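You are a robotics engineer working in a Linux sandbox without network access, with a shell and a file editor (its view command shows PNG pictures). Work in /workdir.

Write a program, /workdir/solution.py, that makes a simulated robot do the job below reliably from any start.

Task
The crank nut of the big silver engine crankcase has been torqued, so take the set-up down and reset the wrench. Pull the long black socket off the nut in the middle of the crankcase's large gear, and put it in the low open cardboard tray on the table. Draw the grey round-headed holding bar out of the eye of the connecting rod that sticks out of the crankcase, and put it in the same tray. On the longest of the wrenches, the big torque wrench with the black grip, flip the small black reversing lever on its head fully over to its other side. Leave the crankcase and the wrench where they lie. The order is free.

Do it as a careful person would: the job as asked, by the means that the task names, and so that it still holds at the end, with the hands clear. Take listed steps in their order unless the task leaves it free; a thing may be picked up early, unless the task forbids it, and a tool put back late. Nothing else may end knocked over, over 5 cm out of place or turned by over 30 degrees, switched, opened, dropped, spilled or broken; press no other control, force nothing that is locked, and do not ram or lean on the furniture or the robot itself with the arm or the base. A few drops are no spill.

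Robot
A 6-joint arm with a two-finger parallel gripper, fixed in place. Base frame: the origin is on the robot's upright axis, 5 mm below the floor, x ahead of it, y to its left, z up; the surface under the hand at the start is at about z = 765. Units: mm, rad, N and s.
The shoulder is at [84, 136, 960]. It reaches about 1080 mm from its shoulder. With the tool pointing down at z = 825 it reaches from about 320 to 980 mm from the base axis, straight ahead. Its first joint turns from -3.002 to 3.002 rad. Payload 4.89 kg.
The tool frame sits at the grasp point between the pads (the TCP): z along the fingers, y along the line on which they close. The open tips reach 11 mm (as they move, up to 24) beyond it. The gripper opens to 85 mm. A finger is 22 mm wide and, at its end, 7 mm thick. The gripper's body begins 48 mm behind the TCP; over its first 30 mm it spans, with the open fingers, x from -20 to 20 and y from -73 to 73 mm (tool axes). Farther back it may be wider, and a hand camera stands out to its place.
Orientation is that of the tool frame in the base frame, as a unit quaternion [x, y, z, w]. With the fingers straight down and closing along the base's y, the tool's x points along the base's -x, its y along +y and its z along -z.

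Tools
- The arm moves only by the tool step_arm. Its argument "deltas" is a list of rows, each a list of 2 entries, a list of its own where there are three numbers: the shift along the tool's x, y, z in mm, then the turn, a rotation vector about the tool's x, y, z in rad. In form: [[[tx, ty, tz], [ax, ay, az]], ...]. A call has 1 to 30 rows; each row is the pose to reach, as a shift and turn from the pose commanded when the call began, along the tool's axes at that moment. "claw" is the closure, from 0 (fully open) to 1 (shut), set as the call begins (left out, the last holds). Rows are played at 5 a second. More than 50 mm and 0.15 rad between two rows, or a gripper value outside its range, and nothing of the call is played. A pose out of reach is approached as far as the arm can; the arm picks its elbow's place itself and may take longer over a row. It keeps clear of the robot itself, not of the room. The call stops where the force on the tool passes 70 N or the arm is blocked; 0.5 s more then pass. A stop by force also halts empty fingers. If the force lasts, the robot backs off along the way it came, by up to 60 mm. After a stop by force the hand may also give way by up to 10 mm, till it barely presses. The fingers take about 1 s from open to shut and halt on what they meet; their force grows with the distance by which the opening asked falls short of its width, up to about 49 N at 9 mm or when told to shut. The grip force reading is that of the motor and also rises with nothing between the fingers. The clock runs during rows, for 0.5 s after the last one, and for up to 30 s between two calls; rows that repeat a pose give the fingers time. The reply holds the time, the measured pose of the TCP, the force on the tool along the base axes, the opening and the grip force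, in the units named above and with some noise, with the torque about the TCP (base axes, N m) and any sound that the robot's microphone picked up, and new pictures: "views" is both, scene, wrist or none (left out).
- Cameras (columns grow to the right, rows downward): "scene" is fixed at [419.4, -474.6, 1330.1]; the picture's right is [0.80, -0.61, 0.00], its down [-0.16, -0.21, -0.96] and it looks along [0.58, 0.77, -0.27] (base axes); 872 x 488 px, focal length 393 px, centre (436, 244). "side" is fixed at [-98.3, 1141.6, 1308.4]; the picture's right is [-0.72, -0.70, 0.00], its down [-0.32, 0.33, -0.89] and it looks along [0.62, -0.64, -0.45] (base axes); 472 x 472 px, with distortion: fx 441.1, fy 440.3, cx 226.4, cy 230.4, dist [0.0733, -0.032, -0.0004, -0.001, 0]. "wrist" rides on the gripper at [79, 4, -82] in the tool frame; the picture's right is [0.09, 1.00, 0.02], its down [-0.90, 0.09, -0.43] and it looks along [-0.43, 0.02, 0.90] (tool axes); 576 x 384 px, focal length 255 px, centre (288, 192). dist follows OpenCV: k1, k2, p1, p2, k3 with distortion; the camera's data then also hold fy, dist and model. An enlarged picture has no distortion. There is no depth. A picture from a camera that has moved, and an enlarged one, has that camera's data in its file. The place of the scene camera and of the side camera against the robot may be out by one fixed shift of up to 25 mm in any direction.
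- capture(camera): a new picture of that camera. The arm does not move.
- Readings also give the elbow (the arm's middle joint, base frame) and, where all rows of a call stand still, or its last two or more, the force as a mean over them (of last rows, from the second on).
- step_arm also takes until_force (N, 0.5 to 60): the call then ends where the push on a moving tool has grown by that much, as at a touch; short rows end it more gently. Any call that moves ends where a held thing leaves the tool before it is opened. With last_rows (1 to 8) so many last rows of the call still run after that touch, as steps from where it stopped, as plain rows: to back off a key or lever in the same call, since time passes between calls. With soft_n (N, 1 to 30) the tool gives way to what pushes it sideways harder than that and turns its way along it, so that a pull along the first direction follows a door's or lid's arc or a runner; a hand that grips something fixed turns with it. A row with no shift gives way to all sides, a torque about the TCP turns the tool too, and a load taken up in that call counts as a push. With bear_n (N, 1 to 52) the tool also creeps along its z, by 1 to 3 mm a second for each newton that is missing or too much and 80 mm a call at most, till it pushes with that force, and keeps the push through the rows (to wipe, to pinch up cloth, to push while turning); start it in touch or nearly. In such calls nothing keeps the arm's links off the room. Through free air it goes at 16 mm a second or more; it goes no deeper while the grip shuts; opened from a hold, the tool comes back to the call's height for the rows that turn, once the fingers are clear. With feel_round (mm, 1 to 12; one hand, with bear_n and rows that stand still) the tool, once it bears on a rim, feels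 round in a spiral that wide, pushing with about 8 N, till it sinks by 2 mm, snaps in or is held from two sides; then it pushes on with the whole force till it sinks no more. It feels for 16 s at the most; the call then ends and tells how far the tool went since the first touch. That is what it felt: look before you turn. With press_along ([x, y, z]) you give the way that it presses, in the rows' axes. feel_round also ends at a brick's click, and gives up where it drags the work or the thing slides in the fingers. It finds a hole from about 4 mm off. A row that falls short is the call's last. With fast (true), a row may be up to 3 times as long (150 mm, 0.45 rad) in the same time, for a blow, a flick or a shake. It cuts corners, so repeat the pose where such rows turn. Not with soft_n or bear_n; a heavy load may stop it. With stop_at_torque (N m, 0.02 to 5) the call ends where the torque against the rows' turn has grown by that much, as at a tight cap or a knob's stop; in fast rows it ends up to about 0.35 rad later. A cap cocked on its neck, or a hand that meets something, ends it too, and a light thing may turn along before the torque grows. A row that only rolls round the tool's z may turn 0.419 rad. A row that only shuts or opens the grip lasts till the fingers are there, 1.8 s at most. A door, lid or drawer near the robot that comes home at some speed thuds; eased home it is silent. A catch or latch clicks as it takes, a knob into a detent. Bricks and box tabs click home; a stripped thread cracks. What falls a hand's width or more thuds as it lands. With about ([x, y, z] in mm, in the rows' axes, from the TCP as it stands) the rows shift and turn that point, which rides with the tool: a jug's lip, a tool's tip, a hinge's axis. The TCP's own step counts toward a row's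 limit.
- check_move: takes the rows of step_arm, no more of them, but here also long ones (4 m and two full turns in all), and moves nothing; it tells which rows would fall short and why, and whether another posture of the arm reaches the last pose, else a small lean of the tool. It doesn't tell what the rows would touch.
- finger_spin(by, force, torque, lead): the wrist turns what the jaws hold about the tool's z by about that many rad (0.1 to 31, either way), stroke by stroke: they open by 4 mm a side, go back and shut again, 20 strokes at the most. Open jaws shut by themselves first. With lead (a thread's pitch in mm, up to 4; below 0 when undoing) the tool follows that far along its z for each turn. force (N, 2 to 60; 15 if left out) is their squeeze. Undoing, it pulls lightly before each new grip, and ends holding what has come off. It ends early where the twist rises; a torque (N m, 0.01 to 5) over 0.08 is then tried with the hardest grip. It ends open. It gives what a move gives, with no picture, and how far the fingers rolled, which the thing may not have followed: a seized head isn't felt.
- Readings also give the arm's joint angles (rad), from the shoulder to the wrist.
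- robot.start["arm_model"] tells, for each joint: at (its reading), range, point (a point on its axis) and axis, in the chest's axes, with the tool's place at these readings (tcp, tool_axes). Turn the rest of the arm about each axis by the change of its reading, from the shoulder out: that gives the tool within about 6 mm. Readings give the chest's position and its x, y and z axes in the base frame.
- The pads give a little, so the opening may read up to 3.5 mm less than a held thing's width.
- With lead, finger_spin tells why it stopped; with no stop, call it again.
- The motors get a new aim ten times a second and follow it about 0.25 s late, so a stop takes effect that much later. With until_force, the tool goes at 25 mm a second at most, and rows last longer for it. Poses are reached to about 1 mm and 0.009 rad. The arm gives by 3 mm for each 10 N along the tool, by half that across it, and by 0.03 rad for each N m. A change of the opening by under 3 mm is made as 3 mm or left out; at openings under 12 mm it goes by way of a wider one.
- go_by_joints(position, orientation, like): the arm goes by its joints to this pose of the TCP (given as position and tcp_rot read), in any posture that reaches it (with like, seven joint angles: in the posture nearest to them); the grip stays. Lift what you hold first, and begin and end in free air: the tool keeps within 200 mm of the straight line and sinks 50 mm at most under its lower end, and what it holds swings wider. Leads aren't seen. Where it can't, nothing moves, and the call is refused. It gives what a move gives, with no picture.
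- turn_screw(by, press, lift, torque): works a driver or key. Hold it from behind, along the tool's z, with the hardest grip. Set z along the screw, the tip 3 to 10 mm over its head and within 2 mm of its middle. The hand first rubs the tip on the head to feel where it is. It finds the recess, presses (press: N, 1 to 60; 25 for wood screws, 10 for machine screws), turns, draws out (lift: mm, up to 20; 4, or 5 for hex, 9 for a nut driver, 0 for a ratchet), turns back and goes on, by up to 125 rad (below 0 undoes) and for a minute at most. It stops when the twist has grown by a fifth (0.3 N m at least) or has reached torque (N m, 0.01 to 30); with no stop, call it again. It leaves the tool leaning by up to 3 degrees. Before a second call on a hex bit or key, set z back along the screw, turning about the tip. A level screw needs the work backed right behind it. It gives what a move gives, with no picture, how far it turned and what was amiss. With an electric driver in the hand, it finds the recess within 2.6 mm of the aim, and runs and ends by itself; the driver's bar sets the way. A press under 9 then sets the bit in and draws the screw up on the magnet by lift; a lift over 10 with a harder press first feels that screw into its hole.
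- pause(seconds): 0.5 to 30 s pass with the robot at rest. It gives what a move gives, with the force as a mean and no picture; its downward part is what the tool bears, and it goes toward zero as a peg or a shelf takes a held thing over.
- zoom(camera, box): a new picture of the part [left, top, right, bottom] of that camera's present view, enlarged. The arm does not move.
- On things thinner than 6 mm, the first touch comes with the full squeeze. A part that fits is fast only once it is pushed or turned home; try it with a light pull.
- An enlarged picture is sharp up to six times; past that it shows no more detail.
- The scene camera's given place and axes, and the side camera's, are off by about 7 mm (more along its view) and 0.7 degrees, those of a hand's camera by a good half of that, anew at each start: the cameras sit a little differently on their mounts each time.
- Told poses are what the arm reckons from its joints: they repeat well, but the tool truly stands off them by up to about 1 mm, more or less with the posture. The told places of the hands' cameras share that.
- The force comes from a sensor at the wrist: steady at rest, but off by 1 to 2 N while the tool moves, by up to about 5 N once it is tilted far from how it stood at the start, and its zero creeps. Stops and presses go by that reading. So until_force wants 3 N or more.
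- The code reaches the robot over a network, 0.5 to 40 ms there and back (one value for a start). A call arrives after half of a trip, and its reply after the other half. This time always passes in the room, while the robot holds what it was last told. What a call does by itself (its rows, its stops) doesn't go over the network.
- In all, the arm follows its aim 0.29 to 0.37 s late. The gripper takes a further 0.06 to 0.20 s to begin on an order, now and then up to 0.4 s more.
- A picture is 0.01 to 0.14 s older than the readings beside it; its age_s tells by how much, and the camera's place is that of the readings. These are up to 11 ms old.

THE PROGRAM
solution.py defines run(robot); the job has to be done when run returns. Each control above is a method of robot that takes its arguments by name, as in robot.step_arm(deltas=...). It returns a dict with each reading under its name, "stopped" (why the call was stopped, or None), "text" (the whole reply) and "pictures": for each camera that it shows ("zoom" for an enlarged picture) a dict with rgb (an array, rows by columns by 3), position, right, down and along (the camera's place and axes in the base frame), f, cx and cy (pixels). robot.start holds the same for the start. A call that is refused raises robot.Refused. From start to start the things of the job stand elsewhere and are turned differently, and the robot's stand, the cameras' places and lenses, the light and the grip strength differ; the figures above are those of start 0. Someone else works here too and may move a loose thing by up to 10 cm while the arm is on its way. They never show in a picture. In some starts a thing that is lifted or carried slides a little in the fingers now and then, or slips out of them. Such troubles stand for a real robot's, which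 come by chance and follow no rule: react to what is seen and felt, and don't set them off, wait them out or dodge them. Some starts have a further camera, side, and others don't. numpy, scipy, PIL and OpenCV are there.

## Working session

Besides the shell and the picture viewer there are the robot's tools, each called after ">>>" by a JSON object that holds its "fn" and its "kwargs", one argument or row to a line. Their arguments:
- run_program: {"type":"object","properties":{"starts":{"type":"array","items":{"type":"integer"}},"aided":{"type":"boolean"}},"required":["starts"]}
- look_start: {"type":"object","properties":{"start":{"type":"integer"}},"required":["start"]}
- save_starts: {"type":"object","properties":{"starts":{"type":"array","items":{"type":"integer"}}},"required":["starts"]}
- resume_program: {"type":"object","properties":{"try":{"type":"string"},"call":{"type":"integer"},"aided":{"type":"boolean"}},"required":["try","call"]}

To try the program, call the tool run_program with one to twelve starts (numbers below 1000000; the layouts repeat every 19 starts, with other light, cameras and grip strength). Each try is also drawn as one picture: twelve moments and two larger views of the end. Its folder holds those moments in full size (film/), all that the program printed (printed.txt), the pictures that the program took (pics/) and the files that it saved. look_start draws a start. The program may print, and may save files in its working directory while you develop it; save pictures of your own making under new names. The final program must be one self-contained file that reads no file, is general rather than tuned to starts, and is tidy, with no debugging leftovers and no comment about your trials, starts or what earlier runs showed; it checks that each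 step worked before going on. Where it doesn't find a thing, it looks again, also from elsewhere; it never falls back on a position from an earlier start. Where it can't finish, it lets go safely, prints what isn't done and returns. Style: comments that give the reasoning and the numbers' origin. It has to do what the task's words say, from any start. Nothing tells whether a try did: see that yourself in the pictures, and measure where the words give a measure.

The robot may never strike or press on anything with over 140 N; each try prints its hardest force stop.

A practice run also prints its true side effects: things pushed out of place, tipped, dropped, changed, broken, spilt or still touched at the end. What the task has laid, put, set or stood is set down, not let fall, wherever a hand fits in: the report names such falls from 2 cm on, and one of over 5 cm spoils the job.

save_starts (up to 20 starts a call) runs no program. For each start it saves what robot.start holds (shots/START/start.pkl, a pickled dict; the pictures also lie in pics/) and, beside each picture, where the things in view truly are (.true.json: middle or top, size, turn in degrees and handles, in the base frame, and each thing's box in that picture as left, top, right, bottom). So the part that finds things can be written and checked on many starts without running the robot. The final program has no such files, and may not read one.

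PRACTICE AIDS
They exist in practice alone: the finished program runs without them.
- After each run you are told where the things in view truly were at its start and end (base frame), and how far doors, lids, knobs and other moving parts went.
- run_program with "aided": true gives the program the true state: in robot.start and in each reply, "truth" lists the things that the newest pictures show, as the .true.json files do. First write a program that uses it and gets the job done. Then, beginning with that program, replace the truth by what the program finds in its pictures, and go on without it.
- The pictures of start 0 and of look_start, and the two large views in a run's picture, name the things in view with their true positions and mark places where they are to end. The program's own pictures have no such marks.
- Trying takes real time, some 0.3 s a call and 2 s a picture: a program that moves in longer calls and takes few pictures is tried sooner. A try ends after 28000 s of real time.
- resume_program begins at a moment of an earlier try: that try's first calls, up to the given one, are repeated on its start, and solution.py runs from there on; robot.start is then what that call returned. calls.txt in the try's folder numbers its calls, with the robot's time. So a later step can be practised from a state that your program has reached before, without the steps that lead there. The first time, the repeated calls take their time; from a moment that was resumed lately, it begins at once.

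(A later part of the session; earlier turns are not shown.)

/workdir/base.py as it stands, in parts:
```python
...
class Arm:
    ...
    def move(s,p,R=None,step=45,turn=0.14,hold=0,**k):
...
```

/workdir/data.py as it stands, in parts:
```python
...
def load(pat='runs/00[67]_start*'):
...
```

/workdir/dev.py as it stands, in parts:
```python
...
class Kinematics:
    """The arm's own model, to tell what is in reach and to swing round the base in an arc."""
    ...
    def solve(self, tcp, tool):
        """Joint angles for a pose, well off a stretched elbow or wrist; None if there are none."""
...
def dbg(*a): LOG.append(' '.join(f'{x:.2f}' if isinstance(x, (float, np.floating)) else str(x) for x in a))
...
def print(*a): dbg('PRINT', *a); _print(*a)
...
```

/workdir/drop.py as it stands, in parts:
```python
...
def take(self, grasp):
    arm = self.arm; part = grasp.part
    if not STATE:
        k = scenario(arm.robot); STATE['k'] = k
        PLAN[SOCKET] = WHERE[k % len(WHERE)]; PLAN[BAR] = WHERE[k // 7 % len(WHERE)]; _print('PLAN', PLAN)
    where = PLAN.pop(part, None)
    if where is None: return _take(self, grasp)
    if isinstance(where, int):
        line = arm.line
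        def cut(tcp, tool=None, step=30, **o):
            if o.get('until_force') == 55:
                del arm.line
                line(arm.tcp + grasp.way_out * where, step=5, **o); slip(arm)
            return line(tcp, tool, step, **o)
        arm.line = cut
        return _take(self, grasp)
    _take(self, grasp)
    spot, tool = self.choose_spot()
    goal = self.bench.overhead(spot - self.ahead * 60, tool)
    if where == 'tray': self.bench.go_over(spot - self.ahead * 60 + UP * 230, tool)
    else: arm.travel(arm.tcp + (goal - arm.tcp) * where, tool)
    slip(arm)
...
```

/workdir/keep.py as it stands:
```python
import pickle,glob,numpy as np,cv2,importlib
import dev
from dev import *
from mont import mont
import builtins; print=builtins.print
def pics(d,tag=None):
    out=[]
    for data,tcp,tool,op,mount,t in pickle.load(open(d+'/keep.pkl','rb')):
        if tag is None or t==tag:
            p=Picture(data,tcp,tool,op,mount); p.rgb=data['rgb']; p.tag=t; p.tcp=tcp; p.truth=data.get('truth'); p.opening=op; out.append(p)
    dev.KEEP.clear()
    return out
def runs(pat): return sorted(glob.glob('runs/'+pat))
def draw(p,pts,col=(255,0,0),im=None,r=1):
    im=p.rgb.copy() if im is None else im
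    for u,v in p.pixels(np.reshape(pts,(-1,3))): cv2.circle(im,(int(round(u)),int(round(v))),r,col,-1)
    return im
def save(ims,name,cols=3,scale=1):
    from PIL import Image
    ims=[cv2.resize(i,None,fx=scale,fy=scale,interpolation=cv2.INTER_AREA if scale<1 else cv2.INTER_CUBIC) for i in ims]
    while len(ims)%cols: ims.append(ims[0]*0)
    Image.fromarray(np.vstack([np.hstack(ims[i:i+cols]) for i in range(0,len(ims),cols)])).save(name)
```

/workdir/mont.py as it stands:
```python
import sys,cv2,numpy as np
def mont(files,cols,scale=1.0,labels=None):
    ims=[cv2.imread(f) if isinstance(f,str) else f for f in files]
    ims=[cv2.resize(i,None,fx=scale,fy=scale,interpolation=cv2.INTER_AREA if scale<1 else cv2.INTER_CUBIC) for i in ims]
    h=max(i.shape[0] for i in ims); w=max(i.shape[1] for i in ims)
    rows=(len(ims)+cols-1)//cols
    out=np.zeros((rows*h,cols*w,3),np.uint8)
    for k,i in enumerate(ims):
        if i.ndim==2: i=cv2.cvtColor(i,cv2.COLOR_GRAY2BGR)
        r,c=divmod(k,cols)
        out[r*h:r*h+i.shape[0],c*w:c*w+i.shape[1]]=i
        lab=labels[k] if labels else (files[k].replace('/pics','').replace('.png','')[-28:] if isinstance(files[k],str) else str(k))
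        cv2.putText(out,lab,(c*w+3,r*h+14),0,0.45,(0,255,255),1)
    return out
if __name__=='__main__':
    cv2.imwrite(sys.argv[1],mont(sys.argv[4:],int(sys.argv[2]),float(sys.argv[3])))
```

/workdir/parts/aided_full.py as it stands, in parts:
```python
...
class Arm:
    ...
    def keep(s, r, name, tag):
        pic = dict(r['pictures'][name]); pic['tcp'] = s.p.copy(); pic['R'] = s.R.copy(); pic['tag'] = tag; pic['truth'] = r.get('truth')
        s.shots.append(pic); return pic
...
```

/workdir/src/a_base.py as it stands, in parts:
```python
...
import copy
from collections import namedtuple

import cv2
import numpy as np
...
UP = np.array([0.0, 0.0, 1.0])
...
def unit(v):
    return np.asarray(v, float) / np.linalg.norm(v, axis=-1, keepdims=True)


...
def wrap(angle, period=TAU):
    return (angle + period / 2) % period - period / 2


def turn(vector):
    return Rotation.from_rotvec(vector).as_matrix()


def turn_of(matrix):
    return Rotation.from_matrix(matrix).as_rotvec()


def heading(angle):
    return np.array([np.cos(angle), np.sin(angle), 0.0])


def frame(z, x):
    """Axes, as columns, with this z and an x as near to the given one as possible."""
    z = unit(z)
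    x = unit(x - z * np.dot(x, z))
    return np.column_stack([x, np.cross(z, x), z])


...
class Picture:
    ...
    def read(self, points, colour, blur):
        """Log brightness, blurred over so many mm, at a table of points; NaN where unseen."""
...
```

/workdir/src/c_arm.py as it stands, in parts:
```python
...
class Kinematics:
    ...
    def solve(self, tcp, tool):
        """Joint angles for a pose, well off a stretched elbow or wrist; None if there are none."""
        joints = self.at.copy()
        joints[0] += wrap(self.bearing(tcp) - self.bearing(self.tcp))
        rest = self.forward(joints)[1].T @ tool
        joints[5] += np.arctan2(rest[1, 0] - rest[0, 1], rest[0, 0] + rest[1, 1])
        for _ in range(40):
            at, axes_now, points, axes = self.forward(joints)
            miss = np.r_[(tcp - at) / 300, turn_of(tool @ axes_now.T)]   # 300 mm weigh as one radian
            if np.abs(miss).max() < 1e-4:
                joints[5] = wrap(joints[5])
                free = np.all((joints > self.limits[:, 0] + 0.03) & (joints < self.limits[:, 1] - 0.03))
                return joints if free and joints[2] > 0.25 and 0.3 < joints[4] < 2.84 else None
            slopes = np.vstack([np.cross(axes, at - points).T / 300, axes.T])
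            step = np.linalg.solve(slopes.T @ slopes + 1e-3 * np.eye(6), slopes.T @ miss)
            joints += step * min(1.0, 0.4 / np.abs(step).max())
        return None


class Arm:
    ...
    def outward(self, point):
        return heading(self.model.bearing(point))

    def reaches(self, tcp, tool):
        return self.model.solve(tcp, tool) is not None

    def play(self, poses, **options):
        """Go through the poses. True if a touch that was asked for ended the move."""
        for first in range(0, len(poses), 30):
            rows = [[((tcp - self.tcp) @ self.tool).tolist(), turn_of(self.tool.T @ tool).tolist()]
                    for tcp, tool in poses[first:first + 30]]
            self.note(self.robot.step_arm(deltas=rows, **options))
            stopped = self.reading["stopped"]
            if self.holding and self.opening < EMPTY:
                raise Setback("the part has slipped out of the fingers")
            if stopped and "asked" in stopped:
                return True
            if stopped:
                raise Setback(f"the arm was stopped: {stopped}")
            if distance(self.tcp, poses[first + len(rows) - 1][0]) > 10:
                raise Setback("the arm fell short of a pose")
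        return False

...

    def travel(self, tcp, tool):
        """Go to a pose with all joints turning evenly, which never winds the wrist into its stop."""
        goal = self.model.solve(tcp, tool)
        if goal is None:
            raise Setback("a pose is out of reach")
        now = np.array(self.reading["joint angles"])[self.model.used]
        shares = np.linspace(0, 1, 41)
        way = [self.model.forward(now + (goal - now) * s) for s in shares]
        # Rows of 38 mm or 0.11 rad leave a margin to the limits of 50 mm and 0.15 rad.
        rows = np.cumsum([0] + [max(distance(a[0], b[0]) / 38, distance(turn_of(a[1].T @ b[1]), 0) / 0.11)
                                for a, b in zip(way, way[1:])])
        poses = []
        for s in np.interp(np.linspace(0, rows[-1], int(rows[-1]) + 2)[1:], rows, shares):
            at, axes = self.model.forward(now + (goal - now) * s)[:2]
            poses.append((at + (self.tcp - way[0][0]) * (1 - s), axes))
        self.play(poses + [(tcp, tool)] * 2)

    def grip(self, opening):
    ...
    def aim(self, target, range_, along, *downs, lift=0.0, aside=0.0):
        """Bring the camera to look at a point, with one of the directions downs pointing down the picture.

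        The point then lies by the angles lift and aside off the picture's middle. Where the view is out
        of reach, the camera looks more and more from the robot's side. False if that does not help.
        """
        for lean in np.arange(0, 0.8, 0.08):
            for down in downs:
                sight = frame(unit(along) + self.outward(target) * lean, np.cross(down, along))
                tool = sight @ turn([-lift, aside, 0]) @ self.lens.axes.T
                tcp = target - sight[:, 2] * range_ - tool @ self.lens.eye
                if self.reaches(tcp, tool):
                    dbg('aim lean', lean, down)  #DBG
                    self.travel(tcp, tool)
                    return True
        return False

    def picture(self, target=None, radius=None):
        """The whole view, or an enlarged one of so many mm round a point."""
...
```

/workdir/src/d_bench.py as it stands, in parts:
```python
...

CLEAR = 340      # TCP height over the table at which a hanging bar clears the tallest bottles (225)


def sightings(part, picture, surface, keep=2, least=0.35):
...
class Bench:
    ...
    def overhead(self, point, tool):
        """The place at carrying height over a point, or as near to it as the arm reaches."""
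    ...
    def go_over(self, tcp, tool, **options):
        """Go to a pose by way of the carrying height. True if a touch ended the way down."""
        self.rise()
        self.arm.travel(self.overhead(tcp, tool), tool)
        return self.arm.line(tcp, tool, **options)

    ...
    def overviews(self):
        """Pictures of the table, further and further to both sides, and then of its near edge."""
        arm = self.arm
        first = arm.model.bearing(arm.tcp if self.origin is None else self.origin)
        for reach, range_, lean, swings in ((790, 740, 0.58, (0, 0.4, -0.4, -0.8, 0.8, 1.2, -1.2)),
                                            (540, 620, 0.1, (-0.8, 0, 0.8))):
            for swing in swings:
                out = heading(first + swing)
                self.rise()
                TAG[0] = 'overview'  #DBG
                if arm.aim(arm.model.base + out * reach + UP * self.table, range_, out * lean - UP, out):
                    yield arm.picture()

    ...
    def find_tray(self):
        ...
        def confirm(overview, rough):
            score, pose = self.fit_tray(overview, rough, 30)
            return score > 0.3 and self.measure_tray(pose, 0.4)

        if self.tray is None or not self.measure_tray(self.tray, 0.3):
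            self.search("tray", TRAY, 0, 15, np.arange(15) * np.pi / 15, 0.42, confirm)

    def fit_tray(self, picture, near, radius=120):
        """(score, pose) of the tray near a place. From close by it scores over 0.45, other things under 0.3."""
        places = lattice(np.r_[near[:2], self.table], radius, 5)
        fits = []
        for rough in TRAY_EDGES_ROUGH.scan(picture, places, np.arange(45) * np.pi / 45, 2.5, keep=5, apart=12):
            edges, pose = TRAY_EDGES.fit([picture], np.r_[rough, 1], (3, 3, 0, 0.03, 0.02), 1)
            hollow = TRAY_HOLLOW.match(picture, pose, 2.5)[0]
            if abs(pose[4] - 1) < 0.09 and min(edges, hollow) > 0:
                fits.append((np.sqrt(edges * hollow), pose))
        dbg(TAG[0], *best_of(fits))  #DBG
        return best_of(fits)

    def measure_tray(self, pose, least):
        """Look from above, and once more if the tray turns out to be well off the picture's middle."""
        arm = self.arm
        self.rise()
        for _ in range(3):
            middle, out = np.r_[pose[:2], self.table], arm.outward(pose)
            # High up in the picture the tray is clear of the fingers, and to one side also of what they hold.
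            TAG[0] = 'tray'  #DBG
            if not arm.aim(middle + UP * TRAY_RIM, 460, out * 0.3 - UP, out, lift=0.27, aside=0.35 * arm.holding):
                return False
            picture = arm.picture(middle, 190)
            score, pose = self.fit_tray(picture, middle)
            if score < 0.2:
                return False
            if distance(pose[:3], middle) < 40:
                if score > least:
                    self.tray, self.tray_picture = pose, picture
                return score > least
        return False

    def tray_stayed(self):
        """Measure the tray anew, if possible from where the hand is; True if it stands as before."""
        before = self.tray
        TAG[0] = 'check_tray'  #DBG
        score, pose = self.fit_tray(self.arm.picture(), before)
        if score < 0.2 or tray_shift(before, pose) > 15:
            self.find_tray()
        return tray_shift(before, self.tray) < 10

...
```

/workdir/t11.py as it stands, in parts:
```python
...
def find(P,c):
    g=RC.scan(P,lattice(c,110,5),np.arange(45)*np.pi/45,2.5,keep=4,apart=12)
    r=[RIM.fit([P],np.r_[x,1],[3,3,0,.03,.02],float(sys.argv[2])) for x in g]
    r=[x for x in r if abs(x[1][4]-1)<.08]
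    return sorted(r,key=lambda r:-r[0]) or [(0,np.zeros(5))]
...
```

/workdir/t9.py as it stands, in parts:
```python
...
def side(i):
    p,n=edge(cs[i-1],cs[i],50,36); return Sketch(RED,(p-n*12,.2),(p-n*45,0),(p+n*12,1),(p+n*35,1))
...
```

```bash
cd /workdir && cat > t43.py <<'EOF'
from keep import *
S=pickle.load(open('shots/2/start.pkl','rb')); K=Kinematics(S)
for d in runs('0*_start*'):
    s=int(d.split('start')[1])
    if s%19 in (2,13) and glob.glob(d+'/keep.pkl'):
        print(d)
        for data,tcp,tool,op,mount,t in pickle.load(open(d+'/keep.pkl','rb'))[:22]:
            print('  ',t,tcp.round(),K.solve(tcp,tool))
EOF
python t43.py | head -70
```

```text
runs/009_start108
    [ 384.  318. 1212.] [ 0.48 -0.12  1.51  1.38  1.57  0.48]
   overview [ 426.  360. 1335.] [ 0.54  0.03  1.09  1.27  1.63 -0.28]
   case [ 526.  639. 1123.] [0.86 0.85 0.41 1.24 1.87 0.15]
   case [ 518.  634. 1107.] [0.79 0.58 0.97 1.75 1.63 1.59]
   case [ 515.  579. 1094.] [ 0.8   0.36  1.54  2.49  1.82 -1.62]
   case [ 607.  514. 1088.] [ 0.44  0.48  1.2   1.8   1.14 -0.47]
   overview [ 390.  394. 1333.] [ 0.64  0.03  1.09  1.27  1.63 -0.29]
   tray [ 113.  545. 1188.] [ 1.25 -0.    1.52  1.71  1.62 -0.27]
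   check_case [ 518.  633. 1047.] [0.9  0.53 1.46 2.6  2.   0.52]
   tray [ 115.  542. 1185.] [ 1.24 -0.01  1.54  1.72  1.62 -0.29]
   touch [ 65. 575. 825.] [ 1.31  0.41  2.11  2.77  1.52 -0.16]
   check_case [ 629.  564. 1045.] [0.61 0.78 0.74 1.51 1.57 0.29]
   tray [ 114.  545. 1185.] [ 1.25 -0.    1.52  1.71  1.63 -0.27]
   touch [142. 598. 856.] [ 1.16  0.41  1.89  2.37  1.44 -1.08]
   tray [ 114.  544. 1187.] [ 1.25 -0.01  1.53  1.72  1.63 -0.27]
   overview [ 389.  394. 1333.] [ 0.64  0.03  1.09  1.27  1.63 -0.29]
   head [ 377.  810. 1068.] [ 1.15  0.94  0.49  1.6   1.95 -1.66]
   head_near [438. 792. 898.] [ 0.97  1.08  0.54  1.62  1.58 -0.38]
   head [ 384.  806. 1068.] [ 1.14  0.92  0.51  1.62  1.95 -1.66]
runs/011_start116
    [ 522. -204. 1150.] [-0.68 -0.01  1.56  1.55  1.57 -0.68]
   overview [ 525. -204. 1331.] [-0.69  0.06  1.03  1.16  1.54 -0.34]
   overview [ 568.   -7. 1330.] [-0.29  0.06  1.03  1.16  1.55 -0.33]
   overview [ 410. -370. 1330.] [-1.09  0.06  1.03  1.16  1.54 -0.34]
   case [ 271. -718. 1120.] [-1.4   0.72  0.63  1.27  1.76  0.19]
   case [ 277. -708. 1109.] [-1.45  0.41  1.27  1.99  1.58  1.62]
   case [ 233. -669. 1098.] [-1.39  0.3   1.56  2.31  1.94 -1.5 ]
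   case [ 130. -691. 1083.] [-1.84  0.39  1.34  1.72  1.07 -0.52]
   overview [ 170. -496. 1329.] [-1.63  0.06  1.03  1.15  1.55 -0.33]
   tray [ 612. -459. 1183.] [-0.89  0.47  0.9   1.48  1.55 -0.26]
   check_case [ 279. -706. 1050.] [-1.3   0.44  1.56  2.58  2.04  0.61]
   overview [ 170. -495. 1327.] [-1.63  0.05  1.05  1.17  1.54 -0.34]
   case [ 279. -725. 1117.] [-1.4   0.75  0.58  1.25  1.75  0.2 ]
   case [ 277. -708. 1109.] [-1.45  0.41  1.26  1.99  1.58  1.62]
   case [ 232. -670. 1097.] [-1.39  0.29  1.56  2.32  1.93 -1.51]
   case [ 130. -689. 1085.] [-1.84  0.38  1.34  1.72  1.07 -0.51]
   tray [ 632. -463. 1182.] [-0.87  0.53  0.81  1.45  1.55 -0.25]
   changes [ 169. -496. 1327.] [-1.63  0.06  1.04  1.16  1.54 -0.34]
   fallen [ 453. -676. 1045.] [-1.08  0.75  0.84  1.59  2.02 -1.64]
   fallen_near [ 388. -655.  906.] [-1.33  0.56  1.55  2.35  1.47 -0.41]
   check_tray [ 587. -518.  997.] [-1.02  0.5   1.38  2.06  1.38 -0.82]
   tray [ 633. -464. 1182.] [-0.87  0.54  0.81  1.45  1.54 -0.25]
runs/014_start127
    [ -18.  560. 1128.] None
   overview [  -6.  504. 1332.] None
   overview [-196.  439. 1331.] None
   overview [ 196.  491. 1332.] [ 1.04  0.05  1.05  1.19  1.58 -0.26]
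   case [ 526.  634. 1121.] [0.84 0.88 0.34 1.17 1.8  0.21]
   case [ 509.  628. 1112.] [0.78 0.51 1.09 1.87 1.57 1.63]
   case [ 520.  578. 1104.] [ 0.81  0.37  1.47  2.38  1.87 -1.54]
   case [ 606.  508. 1082.] [ 0.42  0.52  1.14  1.68  1.11 -0.47]
   overview [ 388.  387. 1328.] [ 0.61  0.04  1.07  1.21  1.58 -0.25]
   tray [ 119.  548. 1183.] [ 1.22  0.03  1.47  1.63  1.58 -0.24]
   check_case [ 515.  634. 1051.] [0.9  0.52 1.45 2.58 1.99 0.53]
   case [ 526.  629. 1115.] [0.83 0.76 0.6  1.37 1.8  0.17]
   case [ 509.  628. 1111.] [0.78 0.51 1.1  1.88 1.57 1.64]
   case [ 520.  579. 1104.] [ 0.82  0.37  1.47  2.37  1.88 -1.53]
   case [ 605.  508. 1080.] [ 0.42  0.51  1.15  1.69  1.1  -0.45]
   tray [ 117.  540. 1180.] [ 1.22  0.01  1.5   1.65  1.58 -0.24]
   overview [ 390.  387. 1329.] [ 0.61  0.04  1.07  1.21  1.59 -0.27]
   fallen [ 450.  458. 1043.] [ 0.81  0.27  1.59  1.91  2.01 -1.59]
   overview [ 213.  485. 1329.] [ 1.01  0.05  1.06  1.2   1.59 -0.26]
   fallen [ 449.  818. 1045.] [ 1.04  0.9   0.66  1.93  1.82 -2.49]
   case [ 527.  630. 1115.] [0.83 0.76 0.6  1.38 1.8  0.17]
   case [ 509.  629. 1110.] [0.78 0.52 1.08 1.86 1.58 1.63]
runs/015_start127
    [ -18.  560. 1128.] None
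   overview [  -6.  504. 1331.] None
   overview [-196.  438. 1331.] None
```

```bash
cd /workdir && cp -r src parts/src_v3 && python - <<'EOF'
import re
p='src/c_arm.py'; s=open(p).read()
s=s.replace("joints[0] += wrap(self.bearing(tcp) - self.bearing(self.tcp))","joints[0] += self.bearing(tcp) - self.bearing(self.tcp)")
s=s.replace('''    def play(self, poses, **options):
        """Go through the poses. True if a touch that was asked for ended the move."""
        for first in range(0, len(poses), 30):
            rows = [[((tcp - self.tcp) @ self.tool).tolist(), turn_of(self.tool.T @ tool).tolist()]
                    for tcp, tool in poses[first:first + 30]]
''','''    def rows(self, poses):
        return [[((tcp - self.tcp) @ self.tool).tolist(), turn_of(self.tool.T @ tool).tolist()] for tcp, tool in poses]

    def play(self, poses, **options):
        """Go through the poses. True if a touch that was asked for ended the move."""
        for first in range(0, len(poses), 30):
            rows = self.rows(poses[first:first + 30])
''')
s=s.replace('''    def travel(self, tcp, tool):
        """Go to a pose with all joints turning evenly, which never winds the wrist into its stop."""
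''','''    def route(self, tcp, tool):
        """A way to a pose with all joints turning evenly, which never winds the wrist into its stop."""
''')
s=s.replace('''        self.play(poses + [(tcp, tool)] * 2)
''','''        return poses + [(tcp, tool)] * 2

    def is_free(self, route):
        """Far to the sides, the mast behind the arm can be in its way."""
        samples = [route[i] for i in np.linspace(0, len(route) - 1, 30, dtype=int)]
        text = self.robot.check_move(deltas=self.rows(samples))["text"]  #DBG
        if "fall short" in text: dbg('NOT FREE', route[-1][0], text[text.find('('):][:120])  #DBG
        return "fall short" not in text  #DBG
        return "fall short" not in self.robot.check_move(deltas=self.rows(samples))["text"]
''')
s=s.replace('''        of reach, the camera looks more and more from the robot's side. False if that does not help.
        """
        for lean in np.arange(0, 0.8, 0.08):
            for down in downs:
                sight = frame(unit(along) + self.outward(target) * lean, np.cross(down, along))
                tool = sight @ turn([-lift, aside, 0]) @ self.lens.axes.T
                tcp = target - sight[:, 2] * range_ - tool @ self.lens.eye
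                if self.reaches(tcp, tool):
                    dbg('aim lean', lean, down)  #DBG
                    self.travel(tcp, tool)
                    return True
        return False
''','''        of reach, the camera looks more and more from the robot's side or from above. False if neither helps.
        """
        for lean, way, down in product(np.arange(0, 0.8, 0.08), (self.outward(target), -UP), downs):
            sight = frame(unit(along) + way * lean, np.cross(down, along))
            tool = sight @ turn([-lift, aside, 0]) @ self.lens.axes.T
            tcp = target - sight[:, 2] * range_ - tool @ self.lens.eye
            if self.reaches(tcp, tool) and self.is_free(route := self.route(tcp, tool)):
                dbg('aim lean', lean, way, down)  #DBG
                self.play(route)
                return True
        return False
''')
open(p,'w').write(s)
p='src/a_base.py'; s=open(p).read()
s=s.replace("from collections import namedtuple\n","from collections import namedtuple\nfrom itertools import product\n")
open(p,'w').write(s)
p='src/d_bench.py'; s=open(p).read()
s=s.replace("self.arm.travel(self.overhead(tcp, tool), tool)","self.arm.play(self.arm.route(self.overhead(tcp, tool), tool))")
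s=s.replace('''        first = arm.model.bearing(arm.tcp if self.origin is None else self.origin)
        for reach, range_, lean, swings in ((790, 740, 0.58, (0, 0.4, -0.4, -0.8, 0.8, 1.2, -1.2)),
                                            (540, 620, 0.1, (-0.8, 0, 0.8))):
            for swing in swings:
                out = heading(first + swing)
''','''        first = np.clip(arm.model.bearing(arm.tcp if self.origin is None else self.origin), *SWING)
        for reach, range_, lean, swings in ((790, 740, 0.58, (0, 0.4, -0.4, -0.8, 0.8, 1.2, -1.2)),
                                            (540, 620, 0.1, (-0.8, 0, 0.8))):
            for bearing in dict.fromkeys(np.clip(np.add(first, swings), *SWING)):
                out = heading(bearing)
''')
s=s.replace('''CLEAR = 340      # TCP height over the table at which a hanging bar clears the tallest bottles (225)
''','''CLEAR = 340         # TCP height over the table at which a hanging bar clears the tallest bottles (225)
SWING = -1.25, 2.0  # the bearings between which the raised arm is clear of the robot's mast
''')
s=s.replace('''            return score > 0.3 and self.measure_tray(pose, 0.4)

        if self.tray is None or not self.measure_tray(self.tray, 0.3):
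''','''            return score > 0.3 and self.measure_tray(pose, 45, 0.38)

        if self.tray is None or not self.measure_tray(self.tray, 120, 0.3):
''')
s=s.replace("def fit_tray(self, picture, near, radius=120):","def fit_tray(self, picture, near, radius):")
s=s.replace("def measure_tray(self, pose, least):","def measure_tray(self, pose, radius, least):")
s=s.replace("score, pose = self.fit_tray(picture, middle)","score, pose = self.fit_tray(picture, middle, radius)")
s=s.replace("score, pose = self.fit_tray(self.arm.picture(), before)","score, pose = self.fit_tray(self.arm.picture(), before, 120)")
open(p,'w').write(s)
s=open('drop.py').read()
s=s.replace("arm.travel(arm.tcp + (goal - arm.tcp) * where, tool)","arm.play(arm.route(arm.tcp + (goal - arm.tcp) * where, tool))")
open('drop.py','w').write(s)
EOF
grep -n "travel" src/*.py; python --version; ./build.sh dev
```

```text
Python 3.13.15
1199 solution.py
```

>>> {"fn": "run_program", "kwargs": {
  "starts": [135,173,138,143,128,146]
}}

```text
start 135: the program ran to its end; ended at 494 s after 267 calls; force stops 0; side effects: none; picture: runs/020_start135/film.png
truly, at the start (base frame, mm): deep socket middle [245.0, -770.0, 964.0], turned 160.0 degrees; crank holding bar middle [141.0, -765.0, 902.0], turned 156.0 degrees; large torque wrench reversing lever middle [447.0, -748.0, 790.0], turned to -0.0 degrees (shut 0.0, open 50.0); bottle cap middle [34.0, -923.0, 952.0], turned 172.0 degrees; chain tensioner guide middle [87.0, -825.0, 878.0], turned to -0.0 degrees (shut 0.0, open 12.0); iced tea bottle middle [34.0, -923.0, 860.0], turned 172.0 degrees; cam chain middle [135.0, -803.0, 845.0], turned to -1.5 degrees (shut -100.0, open 100.0); connecting rod middle [173.0,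 -778.0, 880.0], turned to -12.3 degrees (shut 0.0, open 360.0); cam chain middle [139.0, -777.0, 833.0], turned to 1.4 degrees (shut -100.0, open 100.0); cam chain middle [142.0, -753.0, 822.0], turned to -5.5 degrees (shut -100.0, open 100.0); cam chain middle [145.0, -732.0, 812.0], turned to -3.1 degrees (shut -100.0, open 100.0); lamp tail button middle [108.0, -850.0, 786.0], slid to -0.0 (shut 0.0, open 3.0); large starter gear middle [234.0, -791.0, 920.0], turned to 0.0 degrees (shut 0.0, open 360.0); crankshaft middle [225.0, -809.0, 879.0], turned to -0.2 degrees (shut 0.0, open 360.0); small idler gear middle [256.0, -851.0, 940.0], turned to -0.0 degrees (shut 0.0, open 360.0); stubby inspection lamp middle [151.0, -874.0, 783.0], turned 60.0 degrees
truly, at the end (base frame, mm): deep socket middle [668.0, -533.0, 806.0], turned -84.0 degrees; crank holding bar middle [623.0, -445.0, 782.0], turned -101.0 degrees; large torque wrench reversing lever middle [445.0, -752.0, 790.0], turned to 50.0 degrees (shut 0.0, open 50.0); large torque wrench square drive middle [474.0, -764.0, 795.0], turned to 0.0 degrees (shut 0.0, open 360.0); crank nut middle [238.0, -784.0, 934.0], turned 160.0 degrees; small idler gear middle [256.0, -851.0, 940.0], turned to -0.0 degrees (shut 0.0, open 360.0); large starter gear middle [234.0, -791.0, 920.0], turned to 0.0 degrees (shut 0.0, open 360.0); small torque wrench setting grip middle [519.0, -661.0, 780.0], turned to 0.2 degrees (shut 0.0, open 270.0); engine crankcase middle [366.0, -863.0, 857.0], turned 160.0 degrees; bubble wrap middle [523.0, -805.0, 767.0]; large torque wrench middle [340.0, -694.0, 778.0], turned 152.0 degrees; small torque wrench middle [581.0, -798.0, 781.0], turned 114.0 degrees; taper punch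 middle [597.0, -763.0, 770.0], turned 24.0 degrees; crankshaft middle [225.0, -809.0, 879.0], turned to -0.2 degrees (shut 0.0, open 360.0); can lid middle [775.0, -819.0, 946.0], turned -107.0 degrees; extension bar middle [577.0, -872.0, 781.0], turned 114.0 degrees
truly, parts that move: large torque wrench reversing lever turns from 0 (shut) to 50 (open) degrees: -0 at the start, -0 to 50 on the way, 50 at the end; chain tensioner guide turns from 0 (shut) to 12 (open) degrees: -0 at the start, -0 to -0 on the way, -0 at the end; cam chain turns from -100 (shut) to 100 (open) degrees: -1.5 at the start, -1.5 to -1.5 on the way, -1.5 at the end; connecting rod turns from 0 (shut) to 360 (open) degrees: -12.3 at the start, -12.3 to -12.3 on the way, -12.3 at the end; cam chain turns from -100 (shut) to 100 (open) degrees: 1.4 at the start, 1.4 to 1.4 on the way, 1.4 at the end; cam chain turns from -100 (shut) to 100 (open) degrees: -5.5 at the start, -5.6 to -5.5 on the way, -5.6 at the end; cam chain turns from -100 (shut) to 100 (open) degrees: -3.1 at the start, -3.1 to -3.1 on the way, -3.1 at the end; lamp tail button slides from 0 (shut) to 3 (open) mm: -0 at the start, -0 to -0 on the way, -0 at the end
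Setback: the holding bar does not show in the tray.
Setback: the holding bar lies out of reach.
Setback: the hand met something on its way to the holding bar.
Setback: the holding bar lies out of reach.
Setback: the holding bar lies out of reach.
Not done: the holding bar is not seen in the tray.

start 173: the program ran to its end; ended at 184 s after 90 calls; force stops 0; side effects: none; picture: runs/020_start173/film.png
truly, at the start (base frame, mm): deep socket middle [245.0, -770.0, 964.0], turned 160.0 degrees; card tray top [664.0, -489.0, 767.0], turned -100.0 degrees; crank holding bar middle [141.0, -765.0, 902.0], turned 156.0 degrees; large torque wrench reversing lever middle [447.0, -748.0, 790.0], turned to -0.0 degrees (shut 0.0, open 50.0); large torque wrench setting grip middle [128.0, -575.0, 782.0], turned to 0.0 degrees (shut 0.0, open 270.0)
truly, at the end (base frame, mm): deep socket middle [684.0, -537.0, 806.0], turned -92.0 degrees; card tray top [664.0, -489.0, 767.0], turned -100.0 degrees; crank holding bar middle [669.0, -456.0, 782.0], turned -100.0 degrees; large torque wrench reversing lever middle [444.0, -753.0, 790.0], turned to 50.0 degrees (shut 0.0, open 50.0); large torque wrench square drive middle [472.0, -766.0, 795.0], turned to -0.0 degrees (shut 0.0, open 360.0); small idler gear middle [256.0, -851.0, 940.0], turned to -0.0 degrees (shut 0.0, open 360.0); crank nut middle [238.0, -784.0, 934.0], turned 160.0 degrees; small torque wrench setting grip middle [519.0, -660.0, 780.0], turned to 0.0 degrees (shut 0.0, open 270.0); engine crankcase middle [366.0, -863.0, 857.0], turned 160.0 degrees; large starter gear middle [234.0, -791.0, 920.0], turned to 0.0 degrees (shut 0.0, open 360.0); bubble wrap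 middle [523.0, -805.0, 767.0]; small torque wrench middle [581.0, -798.0, 781.0], turned 114.0 degrees; can lid middle [775.0, -819.0, 946.0], turned -107.0 degrees; small torque wrench reversing lever middle [589.0, -841.0, 783.0], turned to 0.0 degrees (shut 0.0, open 50.0); taper punch middle [597.0, -763.0, 770.0], turned 24.0 degrees; large torque wrench middle [340.0, -693.0, 778.0], turned 151.0 degrees
truly, parts that move: large torque wrench reversing lever turns from 0 (shut) to 50 (open) degrees: -0 at the start, -0 to 50 on the way, 50 at the end; large torque wrench setting grip turns from 0 (shut) to 270 (open) degrees: 0 at the start, 0 to 0 on the way, 0 at the end; large starter gear turns from 0 (shut) to 360 (open) degrees: 0 at the start, 0 to 0 on the way, 0 at the end; small idler gear turns from 0 (shut) to 360 (open) degrees: -0 at the start, -0 to -0 on the way, -0 at the end; crankshaft turns from 0 (shut) to 360 (open) degrees: -0.2 at the start, -0.2 to -0.2 on the way, -0.2 at the end; connecting rod turns from 0 (shut) to 360 (open) degrees: -12.3 at the start, -12.3 to -12.2 on the way, -12.3 at the end; cam chain turns from -100 (shut) to 100 (open) degrees: -1.5 at the start, -1.5 to -1.5 on the way, -1.5 at the end; cam chain turns from -100 (shut) to 100 (open) degrees: 1.4 at the start, 1.4 to 1.4 on the way, 1.4 at the end
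Done: socket and bar are in the tray, the lever is over.

start 138: the program ran to its end; ended at 190 s after 92 calls; force stops 0; side effects: none; picture: runs/020_start138/film.png
truly, at the start (base frame, mm): deep socket middle [694.0, -521.0, 957.0], turned -157.0 degrees; card tray top [851.0, 112.0, 761.0], turned 149.0 degrees; crank holding bar middle [614.0, -588.0, 895.0], turned -161.0 degrees
truly, at the end (base frame, mm): deep socket middle [851.0, 65.0, 800.0], turned -93.0 degrees; card tray top [851.0, 112.0, 761.0], turned 149.0 degrees; crank holding bar middle [867.0, 154.0, 776.0], turned -121.0 degrees; large torque wrench reversing lever middle [828.0, -374.0, 783.0], turned to 50.0 degrees (shut 0.0, open 50.0); large torque wrench square drive middle [857.0, -362.0, 788.0], turned to -0.0 degrees (shut 0.0, open 360.0); crank nut middle [698.0, -537.0, 927.0], turned -157.0 degrees; small torque wrench setting grip middle [819.0, -254.0, 774.0], turned to 0.0 degrees (shut 0.0, open 270.0); small idler gear middle [756.0, -573.0, 934.0], turned to -0.0 degrees (shut 0.0, open 360.0); large starter gear middle [700.0, -543.0, 913.0], turned to 0.0 degrees (shut 0.0, open 360.0); engine crankcase middle [846.0, -507.0, 850.0], turned -157.0 degrees; bubble wrap middle [921.0, -357.0, 760.0]; small torque wrench middle [959.0, -312.0, 774.0], turned 157.0 degrees; can lid middle [1115.0, -196.0, 939.0], turned -65.0 degrees; taper punch middle [946.0, -275.0, 764.0], turned 67.0 degrees; large torque wrench middle [712.0, -404.0, 771.0], turned -164.0 degrees; extension bar middle [1005.0, -370.0, 774.0], turned 157.0 degrees
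truly, parts that move: large starter gear turns from 0 (shut) to 360 (open) degrees: 0 at the start, 0 to 0 on the way, 0 at the end; small idler gear turns from 0 (shut) to 360 (open) degrees: -0 at the start, -0 to -0 on the way, -0 at the end; crankshaft turns from 0 (shut) to 360 (open) degrees: -0.2 at the start, -0.2 to -0.2 on the way, -0.2 at the end; connecting rod turns from 0 (shut) to 360 (open) degrees: -12.3 at the start, -12.3 to -12.3 on the way, -12.3 at the end; cam chain turns from -100 (shut) to 100 (open) degrees: -1.5 at the start, -1.5 to -1.5 on the way, -1.5 at the end; chain tensioner guide turns from 0 (shut) to 12 (open) degrees: -0 at the start, -0 to -0 on the way, -0 at the end; cam chain turns from -100 (shut) to 100 (open) degrees: 1.4 at the start, 1.4 to 1.4 on the way, 1.4 at the end; cam chain turns from -100 (shut) to 100 (open) degrees: -5.5 at the start, -5.6 to -5.5 on the way, -5.6 at the end
Done: socket and bar are in the tray, the lever is over.

start 143: the program ran to its end; ended at 197 s after 98 calls; force stops 0; side effects: none; picture: runs/020_start143/film.png
truly, at the start (base frame, mm): deep socket middle [748.0, -444.0, 953.0], turned -153.0 degrees; card tray top [745.0, 108.0, 756.0], turned -134.0 degrees; crank holding bar middle [674.0, -517.0, 891.0], turned -157.0 degrees; large torque wrench reversing lever middle [870.0, -282.0, 779.0], turned to -0.0 degrees (shut 0.0, open 50.0); large torque wrench setting grip middle [526.0, -397.0, 771.0], turned to 0.0 degrees (shut 0.0, open 270.0)
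truly, at the end (base frame, mm): deep socket middle [795.0, 98.0, 795.0], turned -30.0 degrees; card tray top [745.0, 108.0, 756.0], turned -134.0 degrees; crank holding bar middle [709.0, 140.0, 771.0], turned -45.0 degrees; large torque wrench reversing lever middle [872.0, -286.0, 779.0], turned to 50.0 degrees (shut 0.0, open 50.0); large torque wrench square drive middle [900.0, -273.0, 784.0], turned to -0.0 degrees (shut 0.0, open 360.0); crank nut middle [754.0, -460.0, 923.0], turned -153.0 degrees; small idler gear middle [815.0, -491.0, 929.0], turned to -0.0 degrees (shut 0.0, open 360.0); large starter gear middle [756.0, -466.0, 909.0], turned to 0.0 degrees (shut 0.0, open 360.0); small torque wrench setting grip middle [854.0, -169.0, 769.0], turned to 0.0 degrees (shut 0.0, open 270.0); engine crankcase middle [899.0, -419.0, 846.0], turned -153.0 degrees; bubble wrap middle [964.0, -264.0, 756.0]; small torque wrench middle [998.0, -217.0, 770.0], turned 161.0 degrees; large torque wrench middle [758.0, -323.0, 767.0], turned -161.0 degrees; taper punch middle [983.0, -181.0, 759.0], turned 71.0 degrees; small torque wrench reversing lever middle [1034.0, -241.0, 772.0], turned to 0.0 degrees (shut 0.0, open 50.0); can lid middle [1145.0, -89.0, 935.0], turned -60.0 degrees
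truly, parts that move: large torque wrench reversing lever turns from 0 (shut) to 50 (open) degrees: -0 at the start, -0 to 50 on the way, 50 at the end; large torque wrench setting grip turns from 0 (shut) to 270 (open) degrees: 0 at the start, 0 to 0 on the way, 0 at the end; large starter gear turns from 0 (shut) to 360 (open) degrees: 0 at the start, 0 to 0 on the way, 0 at the end; small idler gear turns from 0 (shut) to 360 (open) degrees: -0 at the start, -0 to -0 on the way, -0 at the end; crankshaft turns from 0 (shut) to 360 (open) degrees: -0.2 at the start, -0.2 to -0.2 on the way, -0.2 at the end; connecting rod turns from 0 (shut) to 360 (open) degrees: -12.3 at the start, -12.3 to -12.2 on the way, -12.3 at the end; cam chain turns from -100 (shut) to 100 (open) degrees: -1.5 at the start, -1.5 to -1.5 on the way, -1.5 at the end; cam chain turns from -100 (shut) to 100 (open) degrees: 1.4 at the start, 1.4 to 1.4 on the way, 1.4 at the end
Done: socket and bar are in the tray, the lever is over.

start 128: the program ran to its end; ended at 212 s after 111 calls; force stops 0; side effects: none; picture: runs/020_start128/film.png
truly, at the start (base frame, mm): deep socket middle [842.0, 96.0, 961.0], turned -114.0 degrees; card tray top [521.0, 724.0, 764.0], turned -65.0 degrees; crank holding bar middle [830.0, -6.0, 899.0], turned -117.0 degrees
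truly, at the end (base frame, mm): deep socket middle [564.0, 699.0, 803.0], turned -57.0 degrees; card tray top [521.0, 725.0, 764.0], turned -65.0 degrees; crank holding bar middle [501.0, 762.0, 779.0], turned -66.0 degrees; large torque wrench reversing lever middle [837.0, 297.0, 787.0], turned to 50.0 degrees (shut 0.0, open 50.0); large torque wrench square drive middle [851.0, 325.0, 791.0], turned to -0.0 degrees (shut 0.0, open 360.0); small idler gear middle [923.0, 102.0, 937.0], turned to -0.0 degrees (shut 0.0, open 360.0); engine crankcase middle [942.0, 211.0, 853.0], turned -114.0 degrees; small torque wrench setting grip middle [749.0, 377.0, 777.0], turned to 0.0 degrees (shut 0.0, open 270.0); large starter gear middle [862.0, 85.0, 916.0], turned to 0.0 degrees (shut 0.0, open 360.0); bubble wrap middle [895.0, 372.0, 764.0]; small torque wrench middle [891.0, 430.0, 777.0], turned -159.0 degrees; can lid middle [925.0, 622.0, 943.0], turned -21.0 degrees; taper punch middle [857.0, 449.0, 767.0], turned 110.0 degrees; large torque wrench middle [770.0, 197.0, 775.0], turned -123.0 degrees; extension bar middle [965.0, 420.0, 778.0], turned -159.0 degrees; crankshaft middle [879.0, 74.0, 876.0], turned to -0.2 degrees (shut 0.0, open 360.0)
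truly, parts that move: large torque wrench reversing lever turns from 0 (shut) to 50 (open) degrees: -0 at the start, -0 to 50 on the way, 50 at the end; large starter gear turns from 0 (shut) to 360 (open) degrees: 0 at the start, 0 to 0 on the way, 0 at the end; small idler gear turns from 0 (shut) to 360 (open) degrees: -0 at the start, -0 to -0 on the way, -0 at the end; crankshaft turns from 0 (shut) to 360 (open) degrees: -0.2 at the start, -0.2 to -0.2 on the way, -0.2 at the end; connecting rod turns from 0 (shut) to 360 (open) degrees: -12.3 at the start, -12.3 to -12.3 on the way, -12.3 at the end; cam chain turns from -100 (shut) to 100 (open) degrees: -1.5 at the start, -1.5 to -1.5 on the way, -1.5 at the end; cam chain turns from -100 (shut) to 100 (open) degrees: 1.4 at the start, 1.4 to 1.4 on the way, 1.4 at the end; chain tensioner guide turns from 0 (shut) to 12 (open) degrees: -0 at the start, -0 to -0 on the way, -0 at the end
Done: socket and bar are in the tray, the lever is over.

start 146: the program ran to its end; ended at 204 s after 108 calls; force stops 0; side effects: none; picture: runs/020_start146/film.png
truly, at the start (base frame, mm): deep socket middle [586.0, 650.0, 963.0], turned -69.0 degrees; card tray top [116.0, 578.0, 767.0], turned 38.0 degrees; crank holding bar middle [650.0, 568.0, 901.0], turned -73.0 degrees; large torque wrench reversing lever middle [437.0, 788.0, 789.0], turned to -0.0 degrees (shut 0.0, open 50.0); low cardboard tray middle [116.0, 578.0, 788.0], turned 38.0 degrees
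truly, at the end (base frame, mm): deep socket middle [137.0, 626.0, 805.0], turned 47.0 degrees; card tray top [116.0, 578.0, 767.0], turned 38.0 degrees; crank holding bar middle [88.0, 553.0, 781.0], turned 38.0 degrees; large torque wrench reversing lever middle [444.0, 789.0, 789.0], turned to 50.0 degrees (shut 0.0, open 50.0); large torque wrench square drive middle [434.0, 818.0, 794.0], turned to -0.0 degrees (shut 0.0, open 360.0); crank nut middle [602.0, 654.0, 933.0], turned -69.0 degrees; small idler gear middle [640.0, 711.0, 939.0], turned to -0.0 degrees (shut 0.0, open 360.0); small torque wrench setting grip middle [323.0, 784.0, 779.0], turned to 0.0 degrees (shut 0.0, open 270.0); large starter gear middle [609.0, 655.0, 919.0], turned to 0.0 degrees (shut 0.0, open 360.0); engine crankcase middle [577.0, 802.0, 856.0], turned -69.0 degrees; bubble wrap middle [430.0, 883.0, 766.0]; small torque wrench middle [386.0, 922.0, 780.0], turned -115.0 degrees; large torque wrench middle [472.0, 672.0, 777.0], turned -75.0 degrees; taper punch middle [349.0, 911.0, 769.0], turned 155.0 degrees; can lid middle [275.0, 1082.0, 945.0], turned 23.0 degrees; crankshaft middle [628.0, 660.0, 878.0], turned to -0.2 degrees (shut 0.0, open 360.0)
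truly, parts that move: large torque wrench reversing lever turns from 0 (shut) to 50 (open) degrees: -0 at the start, -0 to 50 on the way, 50 at the end; large starter gear turns from 0 (shut) to 360 (open) degrees: 0 at the start, 0 to 0 on the way, 0 at the end; small idler gear turns from 0 (shut) to 360 (open) degrees: -0 at the start, -0 to -0 on the way, -0 at the end; crankshaft turns from 0 (shut) to 360 (open) degrees: -0.2 at the start, -0.2 to -0.2 on the way, -0.2 at the end; connecting rod turns from 0 (shut) to 360 (open) degrees: -12.3 at the start, -12.3 to -12 on the way, -12.3 at the end; cam chain turns from -100 (shut) to 100 (open) degrees: -1.5 at the start, -1.5 to -1.5 on the way, -1.5 at the end; cam chain turns from -100 (shut) to 100 (open) degrees: 1.4 at the start, 1.4 to 1.4 on the way, 1.4 at the end; chain tensioner guide turns from 0 (shut) to 12 (open) degrees: -0 at the start, -0 to -0 on the way, -0 at the end
Done: socket and bar are in the tray, the lever is over.
```

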